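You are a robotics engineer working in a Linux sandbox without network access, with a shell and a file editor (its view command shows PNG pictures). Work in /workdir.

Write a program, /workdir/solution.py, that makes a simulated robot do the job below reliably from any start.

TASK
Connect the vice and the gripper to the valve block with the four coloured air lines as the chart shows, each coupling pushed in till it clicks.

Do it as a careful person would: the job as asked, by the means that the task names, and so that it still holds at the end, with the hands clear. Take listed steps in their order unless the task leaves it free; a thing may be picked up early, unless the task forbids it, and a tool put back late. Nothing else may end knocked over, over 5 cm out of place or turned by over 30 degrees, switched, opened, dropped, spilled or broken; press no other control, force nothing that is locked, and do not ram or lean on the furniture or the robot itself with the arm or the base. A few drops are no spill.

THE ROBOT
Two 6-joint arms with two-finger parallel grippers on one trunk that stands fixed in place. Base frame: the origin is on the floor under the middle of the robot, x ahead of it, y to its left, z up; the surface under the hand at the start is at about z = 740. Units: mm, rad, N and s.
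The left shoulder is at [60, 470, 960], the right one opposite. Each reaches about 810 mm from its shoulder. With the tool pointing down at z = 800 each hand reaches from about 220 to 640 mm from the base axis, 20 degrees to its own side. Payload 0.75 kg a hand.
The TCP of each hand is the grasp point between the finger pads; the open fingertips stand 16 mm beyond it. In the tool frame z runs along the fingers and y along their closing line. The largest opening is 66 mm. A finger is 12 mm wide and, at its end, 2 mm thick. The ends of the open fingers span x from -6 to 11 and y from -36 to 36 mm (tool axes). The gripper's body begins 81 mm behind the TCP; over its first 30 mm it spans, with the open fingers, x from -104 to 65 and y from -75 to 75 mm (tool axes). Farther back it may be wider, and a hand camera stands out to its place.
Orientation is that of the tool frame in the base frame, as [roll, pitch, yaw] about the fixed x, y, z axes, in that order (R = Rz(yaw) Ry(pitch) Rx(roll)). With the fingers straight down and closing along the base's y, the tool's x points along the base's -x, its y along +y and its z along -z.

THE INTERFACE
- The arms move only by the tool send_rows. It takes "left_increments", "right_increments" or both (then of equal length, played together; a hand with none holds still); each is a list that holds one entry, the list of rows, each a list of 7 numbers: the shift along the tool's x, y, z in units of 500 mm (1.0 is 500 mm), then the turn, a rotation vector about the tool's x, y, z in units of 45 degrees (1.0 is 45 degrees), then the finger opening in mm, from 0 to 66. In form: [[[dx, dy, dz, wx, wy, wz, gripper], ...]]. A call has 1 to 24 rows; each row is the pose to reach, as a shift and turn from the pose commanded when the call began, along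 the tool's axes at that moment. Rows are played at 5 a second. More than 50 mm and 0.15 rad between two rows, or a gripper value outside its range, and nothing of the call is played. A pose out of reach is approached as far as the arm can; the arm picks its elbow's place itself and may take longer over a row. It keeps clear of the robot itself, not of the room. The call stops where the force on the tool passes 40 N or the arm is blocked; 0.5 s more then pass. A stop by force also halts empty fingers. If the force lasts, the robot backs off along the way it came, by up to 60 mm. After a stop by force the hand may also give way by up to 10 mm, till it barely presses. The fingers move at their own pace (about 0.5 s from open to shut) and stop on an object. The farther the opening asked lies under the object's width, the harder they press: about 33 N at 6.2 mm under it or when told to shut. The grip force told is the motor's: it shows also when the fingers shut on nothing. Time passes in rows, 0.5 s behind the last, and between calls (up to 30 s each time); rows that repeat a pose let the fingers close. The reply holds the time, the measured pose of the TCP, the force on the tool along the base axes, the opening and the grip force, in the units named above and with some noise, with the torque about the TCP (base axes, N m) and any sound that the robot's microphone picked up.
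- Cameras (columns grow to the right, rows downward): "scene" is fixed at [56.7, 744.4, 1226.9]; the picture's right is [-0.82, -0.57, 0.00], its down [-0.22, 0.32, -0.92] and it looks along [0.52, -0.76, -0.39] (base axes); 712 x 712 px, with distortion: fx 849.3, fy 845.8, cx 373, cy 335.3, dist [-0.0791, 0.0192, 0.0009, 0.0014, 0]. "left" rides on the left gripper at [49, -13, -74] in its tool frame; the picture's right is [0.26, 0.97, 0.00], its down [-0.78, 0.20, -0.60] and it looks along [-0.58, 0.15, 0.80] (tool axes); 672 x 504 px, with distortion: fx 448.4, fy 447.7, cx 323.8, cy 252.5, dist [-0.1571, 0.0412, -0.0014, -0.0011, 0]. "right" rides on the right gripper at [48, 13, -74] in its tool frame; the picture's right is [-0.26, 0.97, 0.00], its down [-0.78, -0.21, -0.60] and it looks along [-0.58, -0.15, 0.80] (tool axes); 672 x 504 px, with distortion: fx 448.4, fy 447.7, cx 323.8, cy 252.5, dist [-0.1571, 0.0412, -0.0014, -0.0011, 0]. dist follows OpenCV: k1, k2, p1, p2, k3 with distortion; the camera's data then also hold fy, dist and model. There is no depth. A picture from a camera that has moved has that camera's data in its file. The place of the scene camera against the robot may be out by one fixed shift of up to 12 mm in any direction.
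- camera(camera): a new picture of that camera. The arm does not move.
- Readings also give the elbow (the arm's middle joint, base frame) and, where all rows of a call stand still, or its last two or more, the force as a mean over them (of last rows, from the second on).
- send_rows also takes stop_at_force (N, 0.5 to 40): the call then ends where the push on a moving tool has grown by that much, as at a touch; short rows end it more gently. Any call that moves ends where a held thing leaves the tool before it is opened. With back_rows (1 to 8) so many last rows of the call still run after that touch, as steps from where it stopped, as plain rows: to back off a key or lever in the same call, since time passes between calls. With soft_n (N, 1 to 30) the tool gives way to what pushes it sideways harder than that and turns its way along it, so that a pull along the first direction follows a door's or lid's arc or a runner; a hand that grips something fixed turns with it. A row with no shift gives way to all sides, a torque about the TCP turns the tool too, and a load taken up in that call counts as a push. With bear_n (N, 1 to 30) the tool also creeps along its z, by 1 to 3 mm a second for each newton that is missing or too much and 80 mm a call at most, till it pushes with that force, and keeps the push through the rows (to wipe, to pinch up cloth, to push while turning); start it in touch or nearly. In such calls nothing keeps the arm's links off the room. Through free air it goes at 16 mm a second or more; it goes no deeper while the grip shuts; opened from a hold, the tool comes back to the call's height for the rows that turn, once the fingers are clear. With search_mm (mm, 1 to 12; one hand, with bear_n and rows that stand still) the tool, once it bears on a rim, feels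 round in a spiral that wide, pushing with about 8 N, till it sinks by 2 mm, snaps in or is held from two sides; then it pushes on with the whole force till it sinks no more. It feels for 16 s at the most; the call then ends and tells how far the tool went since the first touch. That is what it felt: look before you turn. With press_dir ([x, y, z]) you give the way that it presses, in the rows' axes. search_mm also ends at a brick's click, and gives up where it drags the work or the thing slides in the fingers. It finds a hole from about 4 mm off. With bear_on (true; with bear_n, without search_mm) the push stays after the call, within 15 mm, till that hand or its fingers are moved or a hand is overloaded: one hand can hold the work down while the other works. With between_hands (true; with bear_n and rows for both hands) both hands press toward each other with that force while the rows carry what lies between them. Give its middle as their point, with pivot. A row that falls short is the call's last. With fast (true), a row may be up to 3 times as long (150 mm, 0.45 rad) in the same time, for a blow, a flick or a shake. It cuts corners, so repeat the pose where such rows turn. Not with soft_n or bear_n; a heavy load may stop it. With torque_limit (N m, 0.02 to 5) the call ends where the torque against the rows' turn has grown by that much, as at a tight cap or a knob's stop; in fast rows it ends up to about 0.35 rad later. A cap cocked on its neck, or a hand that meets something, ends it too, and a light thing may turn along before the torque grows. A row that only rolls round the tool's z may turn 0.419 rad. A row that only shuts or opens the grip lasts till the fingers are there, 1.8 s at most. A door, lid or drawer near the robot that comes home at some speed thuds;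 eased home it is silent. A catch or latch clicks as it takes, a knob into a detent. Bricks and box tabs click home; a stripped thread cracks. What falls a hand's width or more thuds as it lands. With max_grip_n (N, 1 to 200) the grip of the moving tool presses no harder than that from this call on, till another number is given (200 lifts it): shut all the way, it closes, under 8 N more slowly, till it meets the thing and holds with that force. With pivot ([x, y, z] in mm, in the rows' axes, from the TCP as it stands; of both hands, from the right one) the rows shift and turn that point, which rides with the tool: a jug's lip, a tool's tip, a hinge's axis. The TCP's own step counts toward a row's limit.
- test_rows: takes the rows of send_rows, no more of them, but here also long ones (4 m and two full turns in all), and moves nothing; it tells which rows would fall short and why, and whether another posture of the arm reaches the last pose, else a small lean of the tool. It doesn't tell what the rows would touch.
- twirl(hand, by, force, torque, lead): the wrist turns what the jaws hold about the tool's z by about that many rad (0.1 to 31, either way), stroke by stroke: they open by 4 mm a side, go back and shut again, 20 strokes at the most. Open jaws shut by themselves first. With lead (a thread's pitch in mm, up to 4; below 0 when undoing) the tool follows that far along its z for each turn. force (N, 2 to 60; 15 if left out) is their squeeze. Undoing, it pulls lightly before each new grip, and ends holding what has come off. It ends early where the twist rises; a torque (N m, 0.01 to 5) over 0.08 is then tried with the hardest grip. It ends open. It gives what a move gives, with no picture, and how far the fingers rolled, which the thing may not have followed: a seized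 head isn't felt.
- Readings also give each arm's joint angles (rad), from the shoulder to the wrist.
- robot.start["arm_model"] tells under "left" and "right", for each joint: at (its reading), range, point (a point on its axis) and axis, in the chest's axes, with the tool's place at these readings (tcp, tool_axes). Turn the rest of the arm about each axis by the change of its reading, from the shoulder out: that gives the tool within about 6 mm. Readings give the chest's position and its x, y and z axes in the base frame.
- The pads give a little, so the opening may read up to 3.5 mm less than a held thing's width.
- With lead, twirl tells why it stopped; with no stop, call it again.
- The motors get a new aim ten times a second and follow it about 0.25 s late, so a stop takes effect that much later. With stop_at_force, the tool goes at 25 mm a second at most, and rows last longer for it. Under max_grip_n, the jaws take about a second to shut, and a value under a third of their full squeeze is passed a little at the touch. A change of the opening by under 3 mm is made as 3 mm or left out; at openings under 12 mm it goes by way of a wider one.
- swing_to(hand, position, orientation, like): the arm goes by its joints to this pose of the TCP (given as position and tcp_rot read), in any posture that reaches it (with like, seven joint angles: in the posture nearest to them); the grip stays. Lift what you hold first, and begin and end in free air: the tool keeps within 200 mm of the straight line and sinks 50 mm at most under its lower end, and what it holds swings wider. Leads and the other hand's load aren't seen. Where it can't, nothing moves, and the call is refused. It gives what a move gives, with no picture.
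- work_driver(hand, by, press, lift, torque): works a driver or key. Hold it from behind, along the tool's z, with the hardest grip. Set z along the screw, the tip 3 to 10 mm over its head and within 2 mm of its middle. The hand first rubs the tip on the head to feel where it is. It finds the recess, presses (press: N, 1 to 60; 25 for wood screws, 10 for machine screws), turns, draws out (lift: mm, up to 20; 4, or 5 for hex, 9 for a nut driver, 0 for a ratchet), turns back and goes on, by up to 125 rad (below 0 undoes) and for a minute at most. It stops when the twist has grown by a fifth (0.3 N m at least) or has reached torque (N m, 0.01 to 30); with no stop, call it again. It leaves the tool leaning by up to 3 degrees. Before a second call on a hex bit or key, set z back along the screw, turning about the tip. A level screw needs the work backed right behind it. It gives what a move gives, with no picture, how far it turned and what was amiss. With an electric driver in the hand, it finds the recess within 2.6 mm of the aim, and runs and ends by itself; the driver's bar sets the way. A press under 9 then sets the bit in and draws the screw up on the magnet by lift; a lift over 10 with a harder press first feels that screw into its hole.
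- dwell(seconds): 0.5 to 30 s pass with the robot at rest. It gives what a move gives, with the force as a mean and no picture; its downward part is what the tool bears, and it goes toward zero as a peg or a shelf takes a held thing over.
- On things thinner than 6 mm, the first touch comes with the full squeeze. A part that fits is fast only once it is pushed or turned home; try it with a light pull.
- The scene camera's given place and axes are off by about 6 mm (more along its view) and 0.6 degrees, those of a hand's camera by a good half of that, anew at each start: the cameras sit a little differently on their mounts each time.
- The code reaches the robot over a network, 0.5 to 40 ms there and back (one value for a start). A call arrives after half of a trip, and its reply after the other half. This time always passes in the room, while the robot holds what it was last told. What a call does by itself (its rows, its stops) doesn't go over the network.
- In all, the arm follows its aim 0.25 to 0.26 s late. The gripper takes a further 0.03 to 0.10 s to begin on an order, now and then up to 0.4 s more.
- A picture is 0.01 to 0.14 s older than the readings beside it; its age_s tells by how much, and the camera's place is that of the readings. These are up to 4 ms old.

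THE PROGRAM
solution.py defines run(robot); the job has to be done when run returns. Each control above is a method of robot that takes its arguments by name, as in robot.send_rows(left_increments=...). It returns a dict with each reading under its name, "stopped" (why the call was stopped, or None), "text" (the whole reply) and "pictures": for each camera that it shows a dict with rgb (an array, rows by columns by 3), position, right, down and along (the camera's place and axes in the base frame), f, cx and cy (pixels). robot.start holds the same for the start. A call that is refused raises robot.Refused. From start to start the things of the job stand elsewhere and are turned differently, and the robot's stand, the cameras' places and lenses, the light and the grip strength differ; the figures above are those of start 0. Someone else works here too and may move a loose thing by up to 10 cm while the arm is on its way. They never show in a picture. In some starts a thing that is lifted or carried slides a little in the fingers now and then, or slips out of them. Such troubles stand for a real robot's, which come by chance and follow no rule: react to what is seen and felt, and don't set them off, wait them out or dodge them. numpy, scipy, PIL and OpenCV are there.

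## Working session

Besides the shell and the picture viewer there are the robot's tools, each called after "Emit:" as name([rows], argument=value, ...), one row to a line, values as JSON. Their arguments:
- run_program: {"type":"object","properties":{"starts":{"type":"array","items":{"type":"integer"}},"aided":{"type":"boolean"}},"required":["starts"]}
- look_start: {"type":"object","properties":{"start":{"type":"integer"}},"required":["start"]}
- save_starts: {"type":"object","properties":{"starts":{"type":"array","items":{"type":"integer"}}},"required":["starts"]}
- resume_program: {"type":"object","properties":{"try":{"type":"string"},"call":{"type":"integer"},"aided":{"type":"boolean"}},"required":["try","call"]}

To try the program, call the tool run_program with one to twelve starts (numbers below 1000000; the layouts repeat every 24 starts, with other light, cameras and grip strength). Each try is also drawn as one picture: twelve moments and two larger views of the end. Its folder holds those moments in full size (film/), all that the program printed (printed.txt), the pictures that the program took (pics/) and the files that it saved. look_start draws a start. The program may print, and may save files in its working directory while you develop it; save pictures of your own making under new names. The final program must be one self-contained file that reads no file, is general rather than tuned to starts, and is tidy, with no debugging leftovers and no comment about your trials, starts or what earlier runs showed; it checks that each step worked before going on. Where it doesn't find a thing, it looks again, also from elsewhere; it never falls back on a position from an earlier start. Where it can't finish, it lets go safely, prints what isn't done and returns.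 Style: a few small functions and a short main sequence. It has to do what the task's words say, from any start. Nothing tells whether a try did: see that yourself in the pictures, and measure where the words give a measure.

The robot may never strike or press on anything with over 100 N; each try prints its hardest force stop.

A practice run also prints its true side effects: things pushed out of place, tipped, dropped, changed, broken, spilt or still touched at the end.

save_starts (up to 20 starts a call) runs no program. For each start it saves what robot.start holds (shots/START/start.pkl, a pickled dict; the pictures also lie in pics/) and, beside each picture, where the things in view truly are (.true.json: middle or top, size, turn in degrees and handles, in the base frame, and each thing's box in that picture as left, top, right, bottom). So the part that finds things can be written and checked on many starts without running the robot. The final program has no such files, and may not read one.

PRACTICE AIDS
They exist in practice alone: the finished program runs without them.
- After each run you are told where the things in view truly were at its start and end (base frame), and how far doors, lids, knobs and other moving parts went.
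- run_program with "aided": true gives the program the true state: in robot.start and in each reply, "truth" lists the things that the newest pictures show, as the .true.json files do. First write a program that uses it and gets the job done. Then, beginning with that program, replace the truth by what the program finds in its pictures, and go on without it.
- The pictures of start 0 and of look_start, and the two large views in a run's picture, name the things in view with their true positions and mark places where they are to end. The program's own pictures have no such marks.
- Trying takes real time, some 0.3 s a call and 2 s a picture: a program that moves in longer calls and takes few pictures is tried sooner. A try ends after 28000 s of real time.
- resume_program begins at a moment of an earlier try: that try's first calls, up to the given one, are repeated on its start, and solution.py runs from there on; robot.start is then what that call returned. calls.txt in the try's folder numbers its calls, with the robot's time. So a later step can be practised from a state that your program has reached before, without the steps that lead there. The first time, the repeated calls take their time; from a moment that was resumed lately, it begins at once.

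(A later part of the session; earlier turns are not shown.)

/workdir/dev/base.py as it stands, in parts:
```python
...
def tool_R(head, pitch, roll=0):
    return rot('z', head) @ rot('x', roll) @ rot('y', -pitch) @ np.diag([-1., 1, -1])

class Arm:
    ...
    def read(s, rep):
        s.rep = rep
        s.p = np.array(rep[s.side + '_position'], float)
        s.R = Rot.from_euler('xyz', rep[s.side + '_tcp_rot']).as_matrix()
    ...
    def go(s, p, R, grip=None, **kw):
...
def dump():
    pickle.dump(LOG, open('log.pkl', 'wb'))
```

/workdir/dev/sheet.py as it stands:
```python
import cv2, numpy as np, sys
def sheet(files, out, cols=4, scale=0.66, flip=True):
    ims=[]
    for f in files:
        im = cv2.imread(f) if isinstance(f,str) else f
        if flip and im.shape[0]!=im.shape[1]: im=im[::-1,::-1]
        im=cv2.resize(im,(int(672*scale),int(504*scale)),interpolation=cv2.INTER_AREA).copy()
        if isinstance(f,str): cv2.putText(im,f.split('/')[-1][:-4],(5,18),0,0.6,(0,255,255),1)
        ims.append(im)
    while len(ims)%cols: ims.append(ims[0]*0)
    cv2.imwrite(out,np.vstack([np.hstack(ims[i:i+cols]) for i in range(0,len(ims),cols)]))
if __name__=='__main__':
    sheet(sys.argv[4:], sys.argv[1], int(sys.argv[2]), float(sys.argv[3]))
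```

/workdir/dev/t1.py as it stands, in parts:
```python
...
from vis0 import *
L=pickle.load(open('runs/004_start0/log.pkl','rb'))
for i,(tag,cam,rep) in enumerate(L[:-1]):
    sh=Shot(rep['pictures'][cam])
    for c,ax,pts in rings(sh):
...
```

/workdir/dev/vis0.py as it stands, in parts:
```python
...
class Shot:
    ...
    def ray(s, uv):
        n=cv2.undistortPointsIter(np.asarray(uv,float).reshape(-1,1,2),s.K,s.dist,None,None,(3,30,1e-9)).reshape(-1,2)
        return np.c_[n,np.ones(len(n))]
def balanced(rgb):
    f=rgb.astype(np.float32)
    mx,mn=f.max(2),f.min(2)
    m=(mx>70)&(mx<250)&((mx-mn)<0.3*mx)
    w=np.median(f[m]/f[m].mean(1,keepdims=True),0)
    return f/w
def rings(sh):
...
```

Emit:
run_program(starts=[0], aided=true)

```text
start 0: the program ran to its end; ended at 43 s after 65 calls; force stops 0; side effects: none; picture: runs/005_start0/film.png
truly, at the start (base frame, mm): blue air line middle [469.0, 235.0, 744.0]; blue coupling middle [417.0, 100.0, 747.0], turned 53.0 degrees; blue coupling middle [465.0, 90.0, 747.0], turned 92.0 degrees; yellow air line middle [363.0, -189.0, 744.0]; yellow coupling middle [312.0, -61.0, 747.0], turned 19.0 degrees; yellow coupling middle [356.0, -39.0, 747.0], turned 98.0 degrees; red air line middle [424.0, -206.0, 746.0]; red coupling middle [467.0, -72.0, 747.0], turned 161.0 degrees; red coupling middle [489.0, -79.0, 747.0], turned 154.0 degrees; green air line middle [409.0, 307.0, 744.0]; green coupling middle [325.0, 190.0, 747.0], turned 82.0 degrees; green coupling middle [368.0, 169.0, 747.0], turned 51.0 degrees
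truly, at the end (base frame, mm): blue air line middle [470.0, 235.0, 744.0]; blue coupling middle [419.0, 99.0, 747.0], turned 65.0 degrees; blue coupling middle [466.0, 91.0, 747.0], turned 73.0 degrees; yellow air line middle [363.0, -189.0, 744.0]; yellow coupling middle [312.0, -61.0, 747.0], turned 19.0 degrees; yellow coupling middle [356.0, -39.0, 747.0], turned 98.0 degrees; red air line middle [424.0, -206.0, 746.0]; red coupling middle [467.0, -72.0, 747.0], turned 161.0 degrees; red coupling middle [489.0, -79.0, 747.0], turned 154.0 degrees; green air line middle [408.0, 307.0, 744.0]; green coupling middle [323.0, 191.0, 747.0], turned 55.0 degrees; green coupling middle [368.0, 169.0, 747.0], turned 40.0 degrees

15.4 33.5
   truth [465.0, 93.0, 781.0] -13.0 90 [15.0, 17.0, 50.0] [774.0, 789.0]
left go [465.  90. 767.] err [ 3.6 -1.8 17. ] [-0.7 -0.6  0.2] None [0.0, 1.1, 2.8] [0.75, 0.929, 0.0, 1.011, 0.002, 1.187, -0.993] t 27.1
left go [465.  90. 761.] err [1.4 0.7 0.3] [-0.3 -0.   0.2] None [1.3, -1.6, 2.1] [0.75, 0.967, 0.0, 1.018, 0.002, 1.154, -0.993] t 27.8
left go [465.  90. 857.] err [ -1.6   3.4 -17.6] [1.4 1.5 0.1] None [0.2, 0.5, -4.2] [0.752, 0.866, 0.0, 0.939, -0.002, 1.372, -0.991] t 30.0
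left go [327.1 194.5 855.7] err [ 1.1 -2.6  5.7] [-1.  -1.1 -0.5] None [7.0, -2.8, -4.5] [0.541, 0.265, 0.0, 2.037, 0.7, 0.892, -1.948] t 31.7
left go [327.1 194.5 795.7] err [ 0.9 -2.5  9.2] [-1.  -0.7 -0.1] None [1.8, -1.1, 3.2] [0.541, 0.407, 0.0, 2.066, 0.808, 0.77, -2.096] t 32.9
left go [327.1 194.5 795.7] err [-2.1  0.5 -1.4] [0.1 0.5 0.2] None [-3.2, 0.7, 3.4] [0.539, 0.433, 0.0, 2.066, 0.803, 0.766, -2.089] t 33.6
left go [327.1 194.5 770.7] err [-2.1  2.3 -0.8] [ 0.6  0.2 -0. ] None [-4.1, 2.8, 3.1] [0.539, 0.497, 0.0, 2.066, 0.841, 0.717, -2.154] t 34.3
left go [327.1 194.5 770.7] err [ 1.   0.3 -0.9] [-0.1 -0.1  0.2] None [-4.4, 2.6, 2.8] [0.538, 0.503, 0.0, 2.061, 0.859, 0.716, -2.169] t 35.0
left go [327.1 194.5 765.8] err [ 1.2 -0.5  0.9] [-0.2 -0.3  0.2] None [-3.6, 1.9, 2.7] [0.538, 0.511, 0.0, 2.061, 0.871, 0.707, -2.185] t 35.8
   z 766.7 [-3.6, 1.9, 2.7]
left go [327.1 194.5 762.7] err [ 0.3 -0.3  0.1] [-0.   0.1 -0.2] None [-4.4, 2.5, 2.7] [0.539, 0.524, 0.0, 2.056, 0.871, 0.709, -2.19] t 36.5
   z 762.8 [-4.4, 2.5, 2.7]
left go [327.1 194.5 758.8] err [ 0.4 -0.5  1.3] [-0.1  0.  -0. ] None [-3.5, 4.1, 8.1] [0.539, 0.532, 0.0, 2.056, 0.881, 0.703, -2.201] t 37.2
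   z 760.1 [-3.5, 4.1, 8.1]
15.4 32.8 [329.  193.3 760.1]
   truth [324.0, 191.0, 747.0] 150.0 90 [15.0, 17.0, 50.0] [740.0, 755.0]
left go [327.1 194.5 805.7] err [ -0.5   0.9 -10.1] [ 0.4  0.8 -0. ] None [3.6, -1.9, -5.8] [0.539, 0.433, 0.0, 2.056, 0.785, 0.777, -2.073] t 39.1
15.4 33.1
   truth [322.0, 193.0, 782.0] -63.0 90 [15.0, 17.0, 50.0] [775.0, 790.0]
left go [327.1 194.5 765.7] err [ 3.1 -0.6  9.9] [-0.2 -0.9 -0.2] None [1.0, -0.7, 2.4] [0.539, 0.487, 0.0, 2.061, 0.85, 0.716, -2.168] t 39.9
left go [327.1 194.5 759.7] err [ 0.5 -0.6  0.4] [-0.3 -0.2  0.4] None [2.4, -1.2, 3.1] [0.539, 0.529, 0.0, 2.063, 0.897, 0.693, -2.211] t 40.6
left go [327.1 194.5 855.7] err [ -5.    3.7 -12.3] [1.  1.  0.4] None [-1.5, 1.8, -4.9] [0.539, 0.298, 0.0, 2.058, 0.695, 0.876, -1.934] t 42.9
```

```bash
cd /workdir; head -32 runs/005_start0/printed.txt | cut -c1-120; cat > dev/logsheet.py <<'EOF'
import sys,pickle; sys.path.insert(0,'/workdir/dev')
from sheet import *
L=pickle.load(open(sys.argv[1]+'/log.pkl','rb'))
tags=sys.argv[4].split(',')
ims=[]
for i,(tag,cam,rep) in enumerate(L):
    if (tag in tags or str(i) in tags) and cam!='scene':
        im=rep['pictures'][cam]['rgb'][::-1,::-1,::-1].copy()
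        cv2.putText(im,f'{i} {tag}',(5,22),0,0.8,(0,255,255),2); ims.append(im)
sheet(ims,'v/a.png',int(sys.argv[2]),float(sys.argv[3]),False)
EOF
python3 dev/logsheet.py runs/005_start0 3 0.8 above,down,lifted
```

```text
right go [ 300 -330 1000] err [0.2 1.7 0.2] [0.3 0.4 0. ] None [6.1, 2.7, 2.4] [0.527, -0.239, 0.0, 2.03, 0.009, 1.354, 
left go [417.6 102.5 856.7] err [-2.8  2.1  0.7] [0.2 0.3 0.2] None [-7.7, 5.9, 1.0] [0.709, 0.576, 0.0, 1.436, 0.272, 1
left go [417.6 102.5 796.7] err [ 5.3 -3.7  5.8] [-0.2 -0.3 -0.3] None [0.3, 0.4, 3.3] [0.709, 0.691, 0.0, 1.435, 0.293,
left go [417.6 102.5 796.7] err [ 1.3 -0.3 -2.7] [ 0.1  0.  -0.1] None [2.8, -2.8, 1.9] [0.709, 0.695, 0.0, 1.461, 0.298
left go [417.6 102.5 771.7] err [ 1.2 -0.6  1.3] [-0.4 -0.4  0. ] None [1.7, -1.3, 3.2] [0.709, 0.731, 0.0, 1.475, 0.316
left go [417.6 102.5 771.7] err [-0.9  0.1 -1.4] [-0.1 -0.1  0.1] None [-0.8, 2.7, 1.6] [0.71, 0.735, 0.0, 1.478, 0.316,
left go [417.6 102.5 766.3] err [-2.   1.1 -0.1] [0.3 0.3 0.1] None [-1.9, 1.9, 2.8] [0.71, 0.742, 0.0, 1.478, 0.316, 0.
   z 766.2 [-1.9, 1.9, 2.8]
left go [417.6 102.5 762.2] err [-3.1  2.  -2.2] [0.6 0.8 0.1] None [-5.3, 4.8, 2.5] [0.71, 0.757, 0.0, 1.475, 0.316, 0.
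   z 760.0 [-5.3, 4.8, 2.5]
left go [417.6 102.5 756. ] err [ 0.5 -0.   2.7] [-0.2 -0.   0.1] None [-6.8, 7.3, 7.2] [0.709, 0.761, 0.0, 1.473, 0.325
   z 758.7 [-6.8, 7.3, 7.2]
15.4 33.0 [418.6 101.1 758.7]
   truth [417.0, 99.0, 748.0] 18.0 91 [15.0, 17.0, 50.0] [740.0, 755.0]
left go [417.6 102.5 806.7] err [ -3.2   1.3 -16.4] [ 0.2  0.7 -0.6] None [3.5, -3.5, -5.0] [0.71, 0.696, 0.0, 1.471, 0.
15.4 33.5
   truth [413.0, 102.0, 779.0] -8.0 90 [15.0, 17.0, 50.0] [772.0, 787.0]
left go [417.6 102.5 766.7] err [ 2.5 -0.7 13.8] [-0.3 -0.5  0.2] None [-4.2, 3.4, 1.5] [0.709, 0.717, 0.0, 1.47, 0.305,
left go [417.6 102.5 760.7] err [ 2.5 -1.6  2. ] [-0.4 -0.6  0.1] None [-2.1, 1.9, 2.6] [0.709, 0.756, 0.0, 1.47, 0.321,
left go [417.6 102.5 856.7] err [ -3.4   2.9 -14.6] [ 0.9  1.1 -0. ] None [-1.2, 0.7, -5.6] [0.709, 0.607, 0.0, 1.436, 0
left go [465.  90. 857.] err [ 1.9 -2.1 13.9] [-1.1 -1.1 -0.1] None [-10.0, 9.6, -0.1] [0.754, 0.806, 0.0, 0.946, 0.0, 1
left go [465.  90. 797.] err [ 1.8 -1.3  4.5] [ 0.1 -0.2  0.3] None [1.5, -1.2, 2.5] [0.754, 0.909, 0.0, 0.988, -0.003, 
left go [465.  90. 797.] err [ 1.3 -0.6  0.8] [ 0.1 -0.1 -0. ] None [2.0, -1.6, 3.2] [0.754, 0.911, 0.0, 0.995, -0.003, 
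left go [465.  90. 772.] err [ 0.2  0.2 -0.4] [ 0.1 -0.1 -0. ] None [2.4, -3.0, 3.3] [0.754, 0.948, 0.0, 1.019, -0.003, 
left go [465.  90. 772.] err [-0.2  0.2 -1.2] [-0.  -0.1 -0. ] None [2.3, -2.5, 2.0] [0.754, 0.948, 0.0, 1.023, -0.002, 
left go [465.   90.  766.8] err [-0.1  0.   1.7] [-0.  -0.2 -0. ] None [0.6, -1.5, 2.3] [0.754, 0.951, 0.0, 1.023, -0.00
   z 768.5 [0.6, -1.5, 2.3]
left go [465.   90.  764.5] err [-2.3  0.9 -3. ] [0.1 0.6 0. ] None [-5.5, 5.6, 2.8] [0.754, 0.963, 0.0, 1.023, 0.007, 1
   z 761.5 [-5.5, 5.6, 2.8]
left go [465.   90.  757.5] err [-1.8  0.9 -0.3] [0.1 0.6 0. ] None [-9.2, 8.0, 2.6] [0.752, 0.974, 0.0, 1.019, 0.005, 1
   z 757.2 [-9.2, 8.0, 2.6]
left go [465.   90.  753.2] err [0.1 0.  2.6] [ 0.1  0.1 -0.3] None [-8.8, 6.8, 9.0] [0.754, 0.977, 0.0, 1.014, -0.002, 
```

View /workdir/v/a.png

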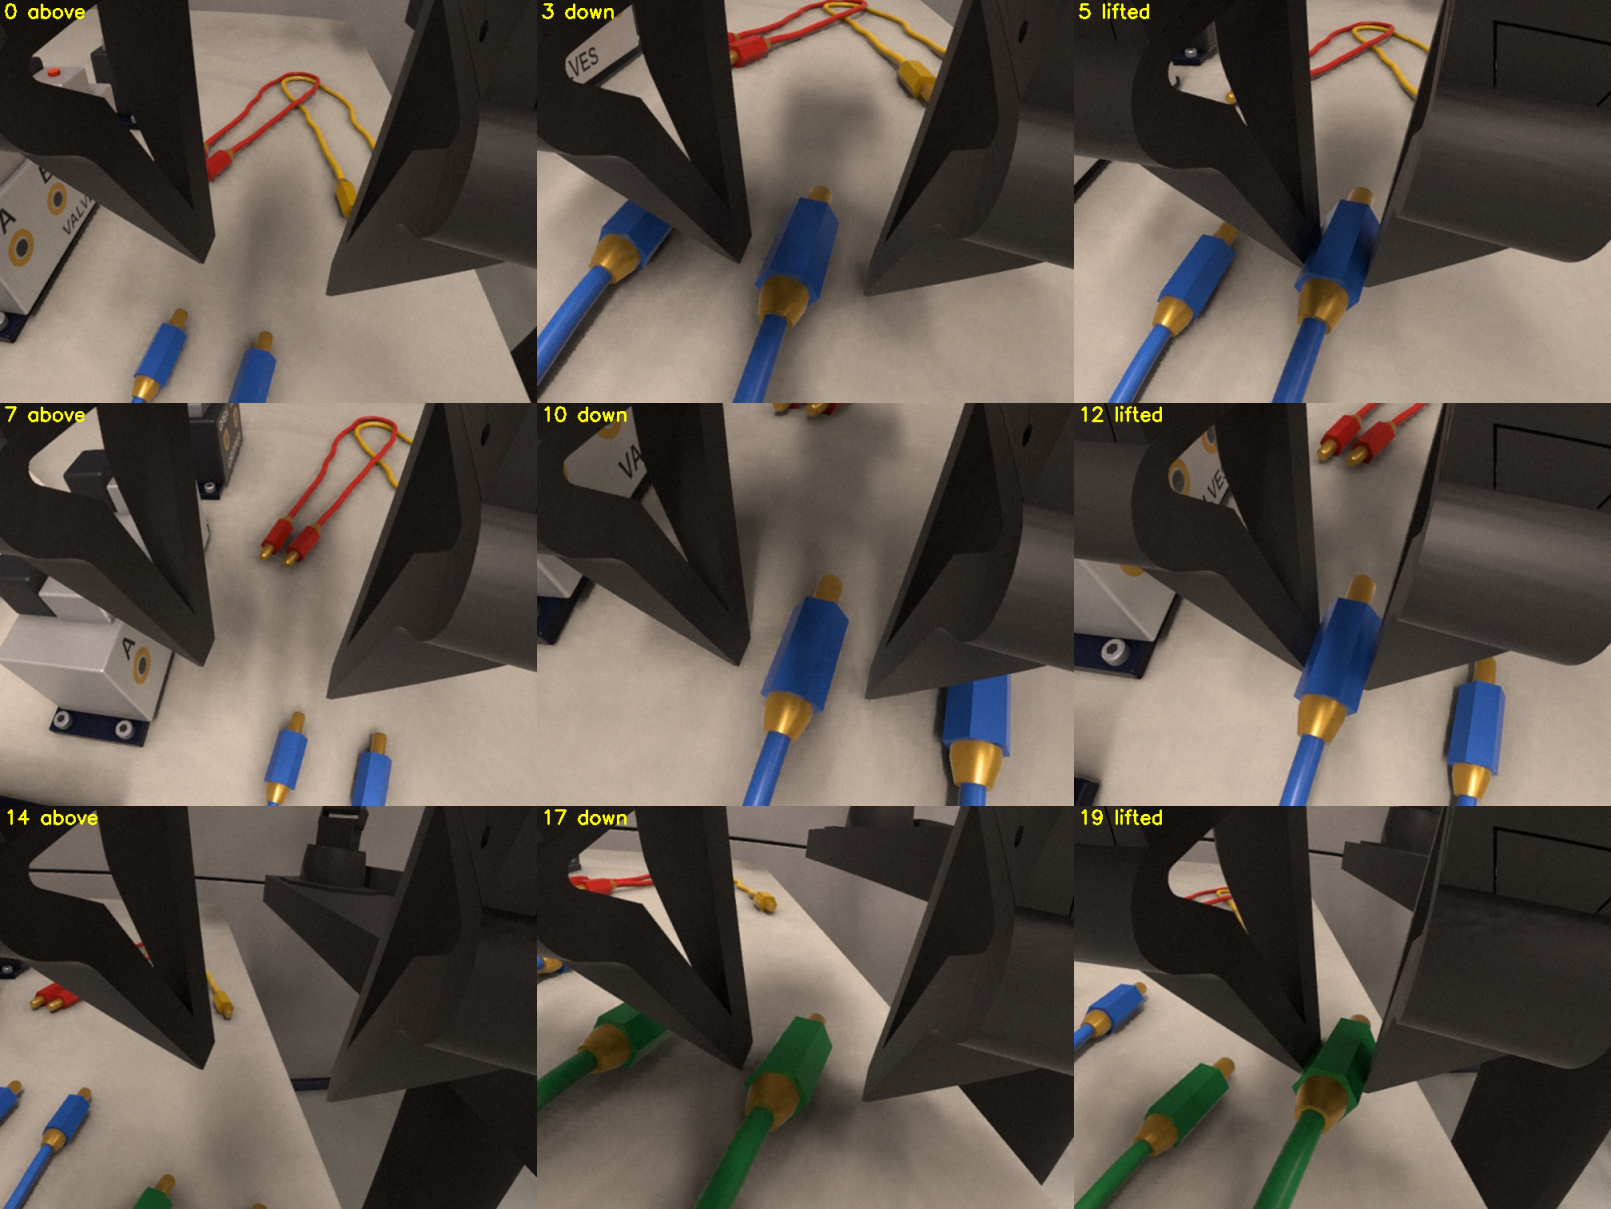

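```bash
cd /workdir; cat > dev/t2.py <<'EOF'
import sys; sys.path.insert(0,'dev')
from vis0 import *
from scipy.optimize import least_squares
L=pickle.load(open('runs/004_start0/log.pkl','rb'))
Y0=np.array([226,183,62,25,-12,-50,-155,-199.])
obs=[];shots=[]
for i,(tag,cam,rep) in enumerate(L[:-1]):
    sh=Shot(rep['pictures'][cam]); o=[]
    for c,ax,pts in rings(sh):
        r=sh.ray(pts); cc=sh.ray(c)[0]; u=r/np.linalg.norm(r,axis=1,keepdims=True); cu=cc/np.linalg.norm(cc)
        a=np.sort(np.arccos(u@cu))[-4:].mean()
        P=sh.p+sh.R@cu*(9/np.tan(a))
        if P[0]>510: o.append((np.argmin(abs(Y0-P[1])),r))
    if len(o)>=2: shots.append(sh); obs.append(o)
blk=[0,0,1,1,1,1,2,2]
def unpack(x):
    return x[0],x[1:25].reshape(8,3),x[25:28],x[28:].reshape(-1,6)
def res(x):
    r,C,yaw,cams=unpack(x); out=[]
    for sh,o,d in zip(shots,obs,cams):
        R=Rot.from_rotvec(d[3:]).as_matrix()@sh.R; p=sh.p+d[:3]
        for k,rays in o:
            n=np.array([np.cos(yaw[blk[k]]),np.sin(yaw[blk[k]]),0]); v=rays@R.T
            t=((C[k]-p)@n)/(v@n); X=p+v*t[:,None]
            out.append((np.linalg.norm(X-C[k],axis=1)-r)*448/t/0.3)
        out.append(d[:3]/3); out.append(d[3:]/0.03)
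    return np.concatenate(out)
x0=np.r_[9,np.c_[[531]*8,Y0,[786]*8].ravel(),0,0,0,np.zeros(6*len(shots))]
s=least_squares(res,x0,x_scale='jac',loss='soft_l1')
r,C,yaw,cams=unpack(s.x); print(r,np.std(s.fun)); print(np.round(C,2),np.degrees(yaw)); print(np.linalg.norm(np.diff(C,axis=0),axis=1), np.linalg.norm(np.diff(C,axis=0),axis=1)/r)
print(np.round(np.c_[cams[:,:3],np.degrees(cams[:,3:])],1))
EOF
python3 dev/t2.py
```

```text
10.688529402833588 9.868530513384394
[[ 510.07  195.87  805.95]
 [ 512.93  145.22  809.71]
 [ 566.47   47.79  766.5 ]
 [ 562.61    4.89  770.47]
 [ 559.22  -38.17  774.22]
 [ 555.95  -81.28  777.87]
 [ 538.33 -197.4   794.32]
 [ 509.54 -219.49  829.1 ]] [ 3.25394869 -4.81784376 -5.81050317]
[ 50.86466097 119.28149993  43.25473627  43.35266063  43.39198279
 118.59062133  50.2648641 ] [ 4.75880816 11.15976721  4.046837    4.05599863  4.05967754 11.09512982
  4.70269222]
[[ 10.3  39.1   2.6 -10.   -0.9  -8.6]
 [  1.1  15.1   2.3  -6.8  -2.   -4.8]
 [ 19.8  96.5  -9.4 -20.    0.2 -21.3]
 [ -0.7   1.4  -4.9  -6.3  -1.4  -3.9]
 [  4.9   2.5 -11.8  -6.5  -1.7  -4.3]
 [-54.5  -2.4  43.5 -16.7  -4.9  -6.1]
 [ -1.5 -80.   -5.8   5.8  -3.4  12.8]
 [ -0.6 -91.1  -4.9   9.9  -3.   12.6]
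 [  4.4  11.    0.5  -5.2  -0.6  -4.6]
 [-42.9 -39.   35.2  -4.3  -0.9   3.1]
 [  8.1   3.9  -7.5  -5.1  -0.5  -4.6]
 [-41.2 -41.1  33.2  -4.3  -0.9   3.1]
 [-52.3 -31.   24.   -3.6  -1.1   3.5]]
```

```bash
cd /workdir; sed -i 's/o.append((np.argmin(abs(Y0-P\[1\])),r))/o.append((np.argmin(abs(Y0-P[1]-{6:20,8:15,2:10,14:-10}.get(i,0)*(1 if abs(P[1])>100 or i==6 else 0))),r))/' dev/t2.py; sed -i 's/if len(o)>=2:/print(i,[k for k,r in o])\n    if len(o)>=2:/' dev/t2.py; python3 dev/t2.py
```

```text
0 [np.int64(7), np.int64(6), np.int64(5)]
1 [np.int64(5), np.int64(4), np.int64(3)]
2 [np.int64(3), np.int64(2), np.int64(1), np.int64(0)]
3 [np.int64(5)]
4 [np.int64(5), np.int64(4), np.int64(3)]
5 [np.int64(4), np.int64(3), np.int64(2)]
6 [np.int64(5), np.int64(6)]
7 []
8 [np.int64(0), np.int64(1), np.int64(2)]
9 [np.int64(1), np.int64(2)]
10 [np.int64(2), np.int64(3), np.int64(4), np.int64(6)]
11 [np.int64(0), np.int64(1)]
12 [np.int64(2), np.int64(3), np.int64(5)]
13 [np.int64(0), np.int64(1)]
14 [np.int64(1), np.int64(0)]
15 []
10.154707983361252 0.790023962374635
[[ 550.21  229.13  781.36]
 [ 550.51  180.91  781.2 ]
 [ 552.05   63.24  780.07]
 [ 552.12   22.06  780.08]
 [ 552.09  -19.2   780.16]
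 [ 552.12  -60.44  780.2 ]
 [ 549.46 -178.96  782.3 ]
 [ 546.85 -225.79  784.93]] [ 0.74148911 -0.48208093 -1.42972918]
[ 48.22085892 117.68635697  41.18212913  41.25813143  41.24161623
 118.56435329  46.9745284 ] [ 4.74862094 11.58933937  4.05547153  4.06295597  4.06132961 11.67580136
  4.62588668]
[[-10.6  -8.7  -7.   -1.2  -4.7  -0. ]
 [  0.9   1.7   0.5  -1.9  -2.4  -0.5]
 [ -1.5   3.3  -2.9  -1.8  -2.7  -0.4]
 [ -0.9   0.9  -3.7  -1.4  -1.8   0.5]
 [ -0.1   2.2  -5.7  -1.4  -2.4   0.3]
 [  4.8  -3.3  -0.5  -1.6  -0.9   0.9]
 [ -4.1   4.4  -1.3   0.3  -2.9   0.7]
 [  1.4   4.    4.1  -0.4  -1.4   0. ]
 [ -1.6   0.2   2.6  -0.3  -1.5  -0. ]
 [  3.4  -2.    2.5   0.2  -0.5   0.3]
 [  0.2  -1.    2.5  -0.2  -0.7  -0.2]
 [  4.3  -2.8   3.    0.1  -0.4   0.3]
 [ -0.7  -2.2   0.7   1.   -1.1   0.8]]
```

```bash
cd /workdir; cat > dev/t3.py <<'EOF'
import sys,json; sys.path.insert(0,'dev')
from vis0 import *
for s in range(24):
  d=pickle.load(open(f'shots/{s}/start.pkl','rb'))
  for cam in ['left','right']:
    rgb=d['pictures'][cam]['rgb']; f=rgb.astype(np.float32); mx,mn=f.max(2),f.min(2)
    m=(mx>70)&((mx-mn)<0.3*mx); tab=np.median(f[m],0); sat=(mx[m]>=254).mean()
    b=cv2.GaussianBlur(balanced(rgb),(0,0),0.8); hsv=cv2.cvtColor(b/255,cv2.COLOR_RGB2HSV)
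    line=f'{s:2d} {cam[0]} tab {tab.astype(int)} sat {sat:.2f} fing {np.median(f[470:500,(20 if cam=="left" else 620):(50 if cam=="left" else 650)].reshape(-1,3),0).astype(int)}'
    T=json.load(open(f'shots/{s}/pics/000_{cam}.true.json'))['things']; seen=set()
    for t in T:
        if 'coupling' in t['name'] and t['name'] not in seen:
            l,tp,r,bt=t['box']; h=hsv[max(tp,0):bt,max(l,0):r].reshape(-1,3); h=h[(h[:,1]>0.5)&(h[:,2]>0.2)]
            if len(h)>350:
                seen.add(t['name']); H=(h[:,0]+30)%360-30
                if t['name'][0]=='y': line+=f" | y {np.percentile(H,[5,25,50,75,95]).astype(int)} s{np.median(h[:,1]):.2f}"
                else:
                    br=(H>25)&(H<60); line+=f" | {t['name'][0]} {np.median(H[~br]):.0f} s{np.median(h[~br,1]):.2f} br {np.median(H[br]):.0f} s{np.median(h[br,1]):.2f}"
    if s%2==0: print(line)
EOF
python3 dev/t3.py 2>&1 | grep -v Warn
```

```text
Traceback (most recent call last):
  File "/workdir/dev/t3.py", line 13, in <module>
    l,tp,r,bt=t['box']; h=hsv[max(tp,0):bt,max(l,0):r].reshape(-1,3); h=h[(h[:,1]>0.5)&(h[:,2]>0.2)]
              ~^^^^^^^
KeyError: 'box'
```

```bash
cd /workdir; sed -i "s/if 'coupling' in t\['name'\] and/if 'box' in t and 'coupling' in t['name'] and/" dev/t3.py; python3 dev/t3.py 2>&1 | grep -v Warn
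```

```text
 0 l tab [201 182 164] sat 0.00 fing [37 33 30] | b 221 s0.74 br 40 s0.60 | r 3 s0.82 br 38 s0.64 | g 139 s0.53 br 41 s0.61
 0 r tab [158 151 137] sat 0.00 fing [63 63 25] | y [ 1  2  3 41 46] s0.72 | r 2 s0.76 br 39 s0.62
 2 l tab [190 183 183] sat 0.00 fing [36 35 36] | b 220 s0.72 br 41 s0.56 | r 2 s0.78 br 38 s0.65 | g 140 s0.69 br 41 s0.61
 2 r tab [159 158 157] sat 0.00 fing [11 11 12] | b 219 s0.62 br 42 s0.57 | y [ 1  1 33 46 47] s0.74 | r 2 s0.74 br 40 s0.64 | g 142 s0.51 br 42 s0.61
 4 l tab [159 162 167] sat 0.00 fing [177 180 187] | b 220 s0.75 br 40 s0.61 | r 2 s0.82 br 39 s0.62
 4 r tab [111 118 126] sat 0.00 fing [15 17 20] | b 221 s0.70 br 41 s0.56 | y [40 43 45 45 46] s0.71 | r 2 s0.77 br 40 s0.63 | g 221 s0.70 br 41 s0.57
 6 l tab [171 174 177] sat 0.00 fing [186 185 187] | b 220 s0.76 br 40 s0.61 | r 2 s0.78 br 38 s0.65 | g 141 s0.66 br 41 s0.62
 6 r tab [133 133 135] sat 0.00 fing [170 169 172] | y [39 43 45 46 46] s0.79 | r 2 s0.77 br 39 s0.60 | g 141 s0.59 br 41 s0.58
 8 l tab [189 182 176] sat 0.00 fing [194 185 177] | b 220 s0.70 br 41 s0.61 | y [  1   2   4  46 221] s0.72 | r 3 s0.81 br 40 s0.62 | g 140 s0.65 br 42 s0.62
 8 r tab [148 143 134] sat 0.00 fing [7 7 7] | y [  0   1   2  39 138] s0.66 | r 2 s0.73 br 39 s0.64
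10 l tab [187 188 186] sat 0.00 fing [215 215 217] | b 220 s0.77 br 40 s0.62 | y [39 42 45 46 47] s0.84
10 r tab [142 142 143] sat 0.00 fing [28 28 29] | y [39 42 45 46 46] s0.72 | r 2 s0.74 br 40 s0.67
12 l tab [175 166 156] sat 0.00 fing [185 172 161] | b 221 s0.75 br 40 s0.61 | r 3 s0.68 br 40 s0.61 | g 222 s0.60 br 47 s0.68
12 r tab [148 149 143] sat 0.00 fing [26 27 26] | b 221 s0.64 br 40 s0.62 | r 2 s0.70 br 40 s0.64
14 l tab [164 157 149] sat 0.00 fing [199 189 182] | b 220 s0.67 br 41 s0.62 | r 3 s0.83 br 39 s0.64
14 r tab [148 142 138] sat 0.00 fing [48 44 44] | r 2 s0.71 br 40 s0.60
16 l tab [163 155 151] sat 0.00 fing [180 171 169] | b 221 s0.74 br 40 s0.58 | y [40 43 45 46 47] s0.81 | r 3 s0.80 br 40 s0.63 | g 140 s0.57 br 41 s0.59
16 r tab [140 141 142] sat 0.00 fing [7 8 9] | y [40 44 46 46 46] s0.75 | r 2 s0.74 br 41 s0.65
18 l tab [175 164 155] sat 0.00 fing [34 32 30] | b 220 s0.76 br 40 s0.61 | y [  1   3  45  47 220] s0.69 | r 3 s0.82 br 39 s0.63 | g 139 s0.61 br 41 s0.63
18 r tab [143 138 138] sat 0.00 fing [84 78 79] | b 220 s0.73 br 41 s0.58 | y [  1  39  42  46 139] s0.65 | r 2 s0.75 br 39 s0.62
20 l tab [172 167 158] sat 0.00 fing [ 94 104  87] | b 221 s0.76 br 40 s0.61 | y [39 42 45 46 46] s0.84 | r 4 s0.81 br 36 s0.66 | g 140 s0.72 br 41 s0.63
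20 r tab [143 140 129] sat 0.00 fing [10  9  8] | b 221 s0.67 br 41 s0.61 | y [40 43 45 46 46] s0.74 | g 139 s0.55 br 42 s0.60
22 l tab [158 154 141] sat 0.00 fing [41 91 50] | b 220 s0.76 br 40 s0.62 | r 3 s0.83 br 40 s0.65
22 r tab [138 133 121] sat 0.00 fing [20 19 18] | r 2 s0.67 br 39 s0.63
```

```bash
cd /workdir; cat dev/base.py > solution.py; cat >> solution.py <<'EOF'

def run(robot):
    L, Rr = Arm(robot, 'left'), Arm(robot, 'right')
    Rr.go([300, -330, 1000], tool_R(0, 0))
    R = tool_R(0, 15, -20)
    L.go([480, 70, 830], R, 20); L.go([480, 70, 810], R); L.go([480, 70, 810], R)
    out = []; cmd = np.zeros(3)
    def step(d, tag):
        nonlocal cmd
        d = np.array(d, float); cmd = cmd + d
        rep = robot.send_rows(left_increments=[[[*map(float, R.T @ d / 500), 0, 0, 0, 20]]]); L.read(rep)
        out.append((tag, cmd.copy(), {k: v for k, v in rep.items() if k.startswith('left') or k == 't'}))
    for ax in range(3):
        e = np.eye(3)[ax]
        for sgn, n in ((1, 10), (-1, 20), (1, 10)):
            for k in range(n): step(e * sgn * 2, 'xyz'[ax])
    for k in range(10): step([0, 0, 0], 'still')
    for k in range(3):
        robot.dwell(seconds=5); step([0, 0, 0], 'dwell')
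    pickle.dump((out, robot.start['arm_model']), open('steps.pkl', 'wb'))
EOF
```

```text
(no output)
```

Emit:
run_program(starts=[0,1])

```text
start 0: the program ran to its end; ended at 118 s after 140 calls; force stops 0; side effects: none; picture: runs/006_start0/film.png
truly, at the start (base frame, mm): blue air line middle [469.0, 235.0, 744.0]; blue coupling middle [417.0, 100.0, 747.0], turned 53.0 degrees; blue coupling middle [465.0, 90.0, 747.0], turned 92.0 degrees; yellow air line middle [363.0, -189.0, 744.0]; yellow coupling middle [312.0, -61.0, 747.0], turned 19.0 degrees; yellow coupling middle [356.0, -39.0, 747.0], turned 98.0 degrees; red air line middle [424.0, -206.0, 746.0]; red coupling middle [467.0, -72.0, 747.0], turned 161.0 degrees; red coupling middle [489.0, -79.0, 747.0], turned 154.0 degrees; green air line middle [409.0, 307.0, 744.0]; green coupling middle [325.0, 190.0, 747.0], turned 82.0 degrees; green coupling middle [368.0, 169.0, 747.0], turned 51.0 degrees
truly, at the end (base frame, mm): blue air line middle [469.0, 235.0, 744.0]; blue coupling middle [417.0, 100.0, 747.0], turned 53.0 degrees; blue coupling middle [465.0, 90.0, 747.0], turned 92.0 degrees; yellow air line middle [363.0, -189.0, 744.0]; yellow coupling middle [312.0, -61.0, 747.0], turned 19.0 degrees; yellow coupling middle [356.0, -39.0, 747.0], turned 98.0 degrees; red air line middle [424.0, -206.0, 746.0]; red coupling middle [467.0, -72.0, 747.0], turned 161.0 degrees; red coupling middle [489.0, -79.0, 747.0], turned 154.0 degrees; green air line middle [409.0, 307.0, 744.0]; green coupling middle [325.0, 190.0, 747.0], turned 82.0 degrees; green coupling middle [368.0, 169.0, 747.0], turned 51.0 degrees; air line chart middle [824.0, 77.0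, 873.0], turned -96.0 degrees
right go [ 300 -330 1000] err [0.2 1.7 0.2] [0.3 0.4 0. ] None [6.1, 2.7, 2.4] [0.527, -0.239, 0.0, 2.03, 0.009, 1.354, 0.525] t 1.9
left go [480  70 830] err [-2.7  1.5 -0.1] [ 0.7  0.6 -0. ] None [-7.9, 6.0, 1.6] [0.738, 0.675, 0.0, 1.396, 0.115, 0.66, 0.707] t 4.7
left go [480  70 810] err [ 2.7 -3.5  5. ] [-0.6 -0.6  0. ] None [-0.7, 1.2, 3.8] [0.738, 0.712, 0.0, 1.395, 0.127, 0.597, 0.693] t 5.4
left go [480  70 810] err [ 2.2 -1.1  1.3] [-0.6 -0.4  0. ] None [1.5, -1.9, 2.1] [0.735, 0.714, 0.0, 1.405, 0.134, 0.588, 0.684] t 6.1

start 1: the program ran to its end; ended at 120 s after 140 calls; force stops 0; side effects: none; picture: runs/006_start1/film.png
truly, at the start (base frame, mm): blue air line middle [466.0, 274.0, 744.0]; blue coupling middle [399.0, 146.0, 747.0], turned 46.0 degrees; blue coupling middle [445.0, 131.0, 747.0], turned 85.0 degrees; yellow air line middle [291.0, -245.0, 744.0]; yellow coupling middle [306.0, -101.0, 747.0], turned -10.0 degrees; yellow coupling middle [352.0, -114.0, 747.0], turned 11.0 degrees; red air line middle [499.0, -247.0, 744.0]; red coupling middle [449.0, -113.0, 747.0], turned 107.0 degrees; red coupling middle [496.0, -104.0, 747.0], turned 104.0 degrees; green air line middle [271.0, 114.0, 742.0]; green coupling middle [326.0, -19.0, 747.0], turned -136.0 degrees; green coupling middle [367.0, 7.0, 747.0], turned -155.0 degrees
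truly, at the end (base frame, mm): blue air line middle [466.0, 274.0, 744.0]; blue coupling middle [399.0, 146.0, 747.0], turned 46.0 degrees; blue coupling middle [445.0, 131.0, 747.0], turned 85.0 degrees; yellow air line middle [291.0, -245.0, 744.0]; yellow coupling middle [306.0, -101.0, 747.0], turned -10.0 degrees; yellow coupling middle [352.0, -114.0, 747.0], turned 11.0 degrees; red air line middle [499.0, -247.0, 744.0]; red coupling middle [449.0, -113.0, 747.0], turned 107.0 degrees; red coupling middle [496.0, -104.0, 747.0], turned 104.0 degrees; green air line middle [271.0, 114.0, 742.0]; green coupling middle [326.0, -19.0, 747.0], turned -136.0 degrees; green coupling middle [367.0, 7.0, 747.0], turned -155.0 degrees; air line chart middle [820.0, 44.0, 873.0], turned -82.0 degrees
right go [ 300 -330 1000] err [-0.4 -0.9  2.8] [-0.1  0.4 -0.1] None [6.1, 3.8, 1.7] [0.525, -0.246, 0.0, 2.028, 0.002, 1.365, 0.525] t 2.0
left go [480  70 830] err [-3.8  2.  -3.3] [ 0.5  0.4 -0.2] None [-6.7, 6.9, 2.4] [0.738, 0.675, 0.0, 1.41, 0.119, 0.644, 0.7] t 4.5
left go [480  70 810] err [ 0.7 -1.2  1.6] [ 0.2 -0.   0.1] None [-6.4, 6.6, 3.1] [0.738, 0.716, 0.0, 1.396, 0.119, 0.607, 0.702] t 5.2
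left go [480  70 810] err [ 3.  -3.9  2. ] [-0.9 -0.4  0.1] None [2.4, -2.9, 1.6] [0.737, 0.717, 0.0, 1.396, 0.141, 0.59, 0.684] t 6.0
```

```bash
cd /workdir; python3 -c "import matplotlib; print(matplotlib.__version__)"; cat > dev/t4.py <<'EOF'
import pickle,numpy as np,cv2
from scipy.spatial.transform import Rotation as Rot
def plot(series,w=800,h=260,title=''):
    im=np.full((h,w,3),255,np.uint8); A=np.array(series); lo,hi=A.min(),A.max()
    cols=[(0,0,255),(0,160,0),(255,0,0),(0,200,200),(200,0,200),(0,0,0)]
    y0=int(h-10-(0-lo)/(hi-lo)*(h-20)); cv2.line(im,(0,y0),(w,y0),(200,200,200))
    for k,s in enumerate(A):
        P=np.c_[np.linspace(5,w-5,len(s)),h-10-(s-lo)/(hi-lo)*(h-20)].astype(np.int32); cv2.polylines(im,[P],False,cols[k],1,cv2.LINE_AA)
    cv2.putText(im,f'{title} [{lo:.3g},{hi:.3g}]',(5,15),0,0.5,(0,0,0)); return im
if __name__=='__main__':
  cols=[]
  for s in (0,1):
    out,model=pickle.load(open(f'runs/006_start{s}/steps.pkl','rb'))
    C=np.array([o[1] for o in out]); P=np.array([o[2]['left_position'] for o in out]); Q=np.array([o[2]['left_joint angles'] for o in out])[:,[0,1,3,4,5,6]]; F=np.array([o[2]['left_force'] for o in out])
    cols.append(np.vstack([plot((P-[480,70,810]).T,title='pos'),plot((P-[480,70,810]-C).T,title='pos-cmd'),plot((Q-Q[0]).T,title='q'),plot(F.T,title='F')]))
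  cv2.imwrite('v/a.png',np.hstack(cols))
EOF
python3 dev/t4.py
```

```text
Traceback (most recent call last):
  File "<string>", line 1, in <module>
    import matplotlib; print(matplotlib.__version__)
    ^^^^^^^^^^^^^^^^^
ModuleNotFoundError: No module named 'matplotlib'
```

View /workdir/v/a.png

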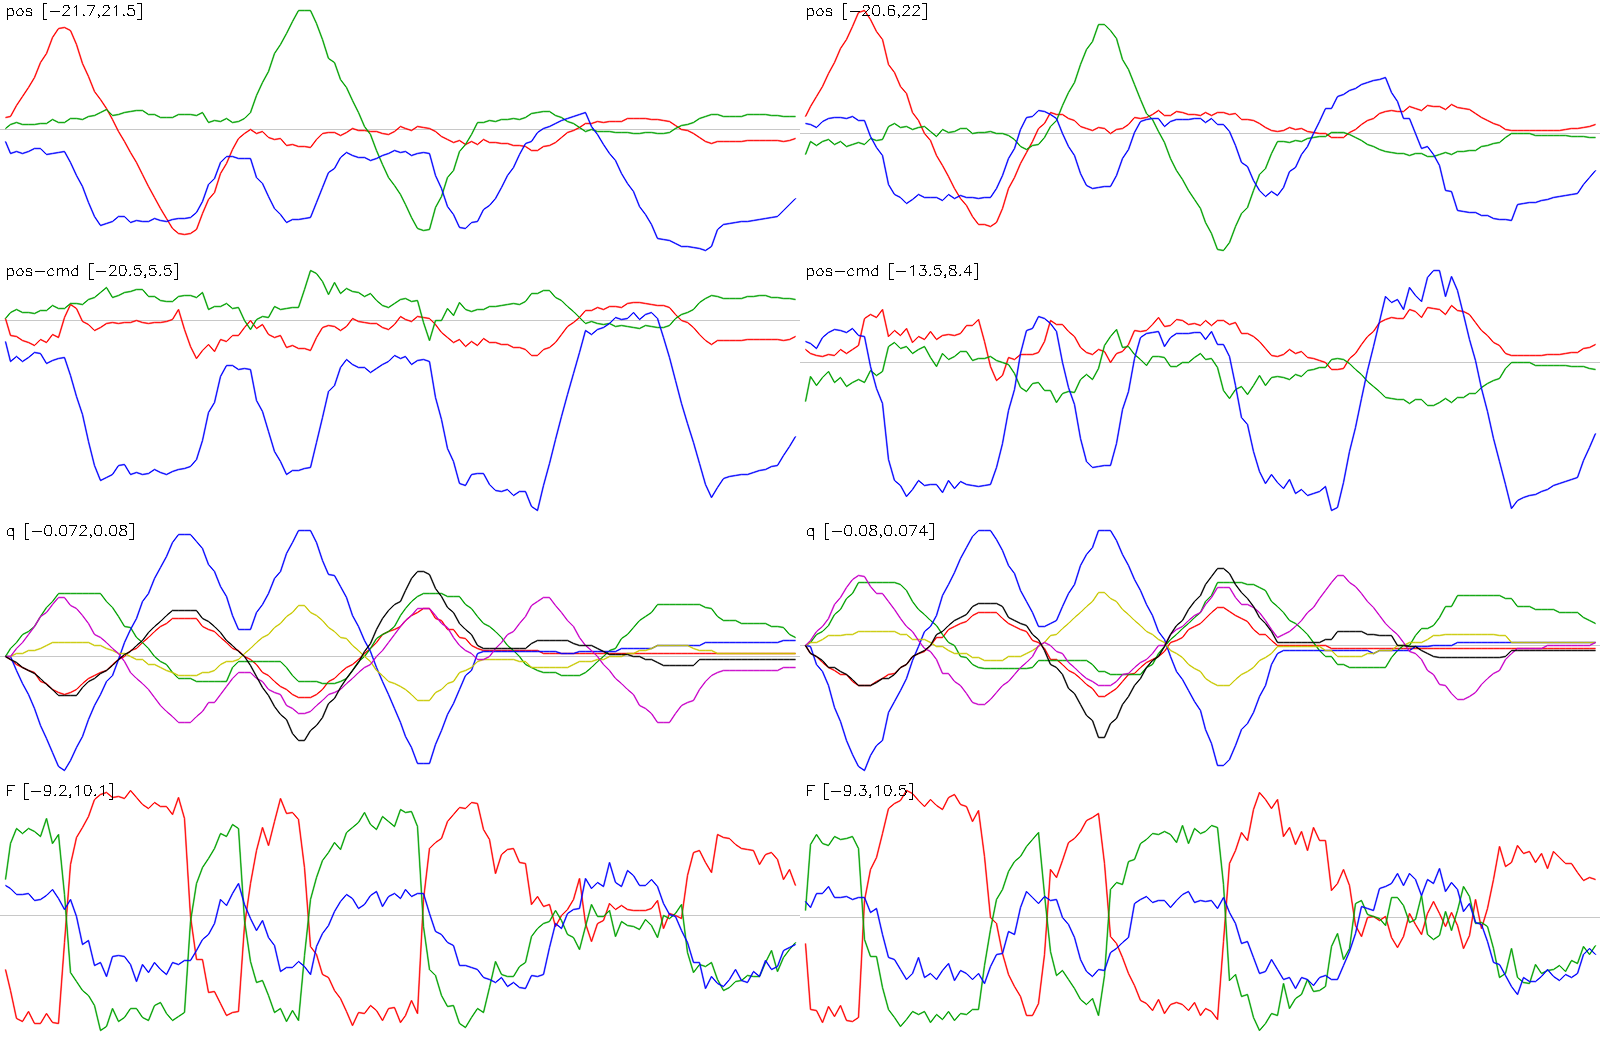

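```bash
cd /workdir; cat > dev/t5.py <<'EOF'
import sys; sys.path.insert(0,'dev')
from t4 import *
from base import tool_R
J6=[0,1,3,4,5,6]
def fk(m,q):
    R=np.eye(3); t=np.zeros(3); ax=[];pt=[]
    for k,j in enumerate(J6):
        a=np.array(m['axis'][j]); a=a/np.linalg.norm(a); p=np.array(m['point'][j])
        ax.append(R@a); pt.append(R@p+t)
        r=Rot.from_rotvec(a*(q[k]-m['at'][j])).as_matrix()
        t=t+R@(p-r@p); R=R@r
    P=R@np.array(m['tcp'])+t; ax=np.array(ax); pt=np.array(pt)
    return P+[0,0,960],R@np.array(m['tool_axes']).T,np.vstack([np.cross(ax,P-pt).T,ax.T])
def ik(m,p,R,q):
    q=q.copy()
    for i in range(20):
        P,Rr,J=fk(m,q); q+=np.linalg.solve(J,np.r_[p-P,Rot.from_matrix(R@Rr.T).as_rotvec()])
    return q
if __name__=='__main__':
  cols=[]
  for s in (0,1):
    out,model=pickle.load(open(f'runs/006_start{s}/steps.pkl','rb')); m=model['left']
    E=[];T=[];D=[];QQ=[]
    for tag,c,r in out:
        q=np.array(r['left_joint angles'])[J6]; P,R,J=fk(m,q)
        Rm=Rot.from_euler('xyz',r['left_tcp_rot']).as_matrix()
        D.append(np.r_[P-r['left_position'],np.degrees(Rot.from_matrix(R@Rm.T).as_rotvec())])
        qc=ik(m,c+[480,70,810],tool_R(0,15,-20),q); qm=ik(m,np.array(r['left_position']),Rm,q)
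        E.append(qc-q); T.append(J.T@np.r_[np.array(r['left_force'])/1000,r['left_ft_torque']]); QQ.append(q)
    E=np.array(E);T=np.array(T); print(np.round(np.mean(D,0),2),np.round(np.std(D,0),2))
    E-=(np.percentile(E,95,0)+np.percentile(E,5,0))/2
    for k in range(6):
        a=np.polyfit(E[:,k],T[:,k],1); print(k,'band',np.percentile(E[:,k],[5,95]).round(4),'kp',a.round(2),'res',np.std(T[:,k]-np.polyval(a,E[:,k])).round(3),'tau',np.percentile(T[:,k],[5,95]).round(2))
    cols.append(np.vstack([plot([E[:,k],(np.array(QQ)[:,k]-QQ[0][k])/8],h=150,title=str(k)) for k in range(6)]))
  cv2.imwrite('v/a.png',np.hstack(cols))
EOF
python3 dev/t5.py
```

```text
[-0.06 -0.12  0.02 -0.   -0.01 -0.02] [0.31 0.34 0.44 0.05 0.06 0.06]
0 band [-0.0036  0.0036] kp [-53.16  -0.  ] res 0.339 tau [-0.61  0.59]
1 band [-0.0163  0.0163] kp [-41.33   0.46] res 0.893 tau [-1.47  2.13]
2 band [-0.0109  0.0109] kp [-2.6821e+02  2.0000e-02] res 0.889 tau [-2.8  3. ]
3 band [-0.0039  0.0039] kp [-8.73  0.01] res 0.071 tau [-0.12  0.12]
4 band [-0.0059  0.0059] kp [137.66  -0.33] res 1.053 tau [-1.73  1.65]
5 band [-0.0053  0.0053] kp [ 9. -0.] res 0.028 tau [-0.07  0.06]
[ 0.04  0.08  0.06 -0.    0.   -0.  ] [0.28 0.31 0.41 0.05 0.06 0.06]
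0 band [-0.0039  0.0039] kp [-5.561e+01 -2.000e-02] res 0.323 tau [-0.51  0.56]
1 band [-0.0172  0.0172] kp [-48.96   0.47] res 0.837 tau [-1.52  1.96]
2 band [-0.0106  0.0106] kp [-2.4339e+02 -8.0000e-02] res 0.967 tau [-2.73  2.81]
3 band [-0.0038  0.0038] kp [-8.24  0.  ] res 0.062 tau [-0.1   0.11]
4 band [-0.0056  0.0056] kp [143.53  -0.33] res 1.045 tau [-1.81  1.61]
5 band [-0.0052  0.0052] kp [ 8.49 -0.  ] res 0.032 tau [-0.07  0.06]
```

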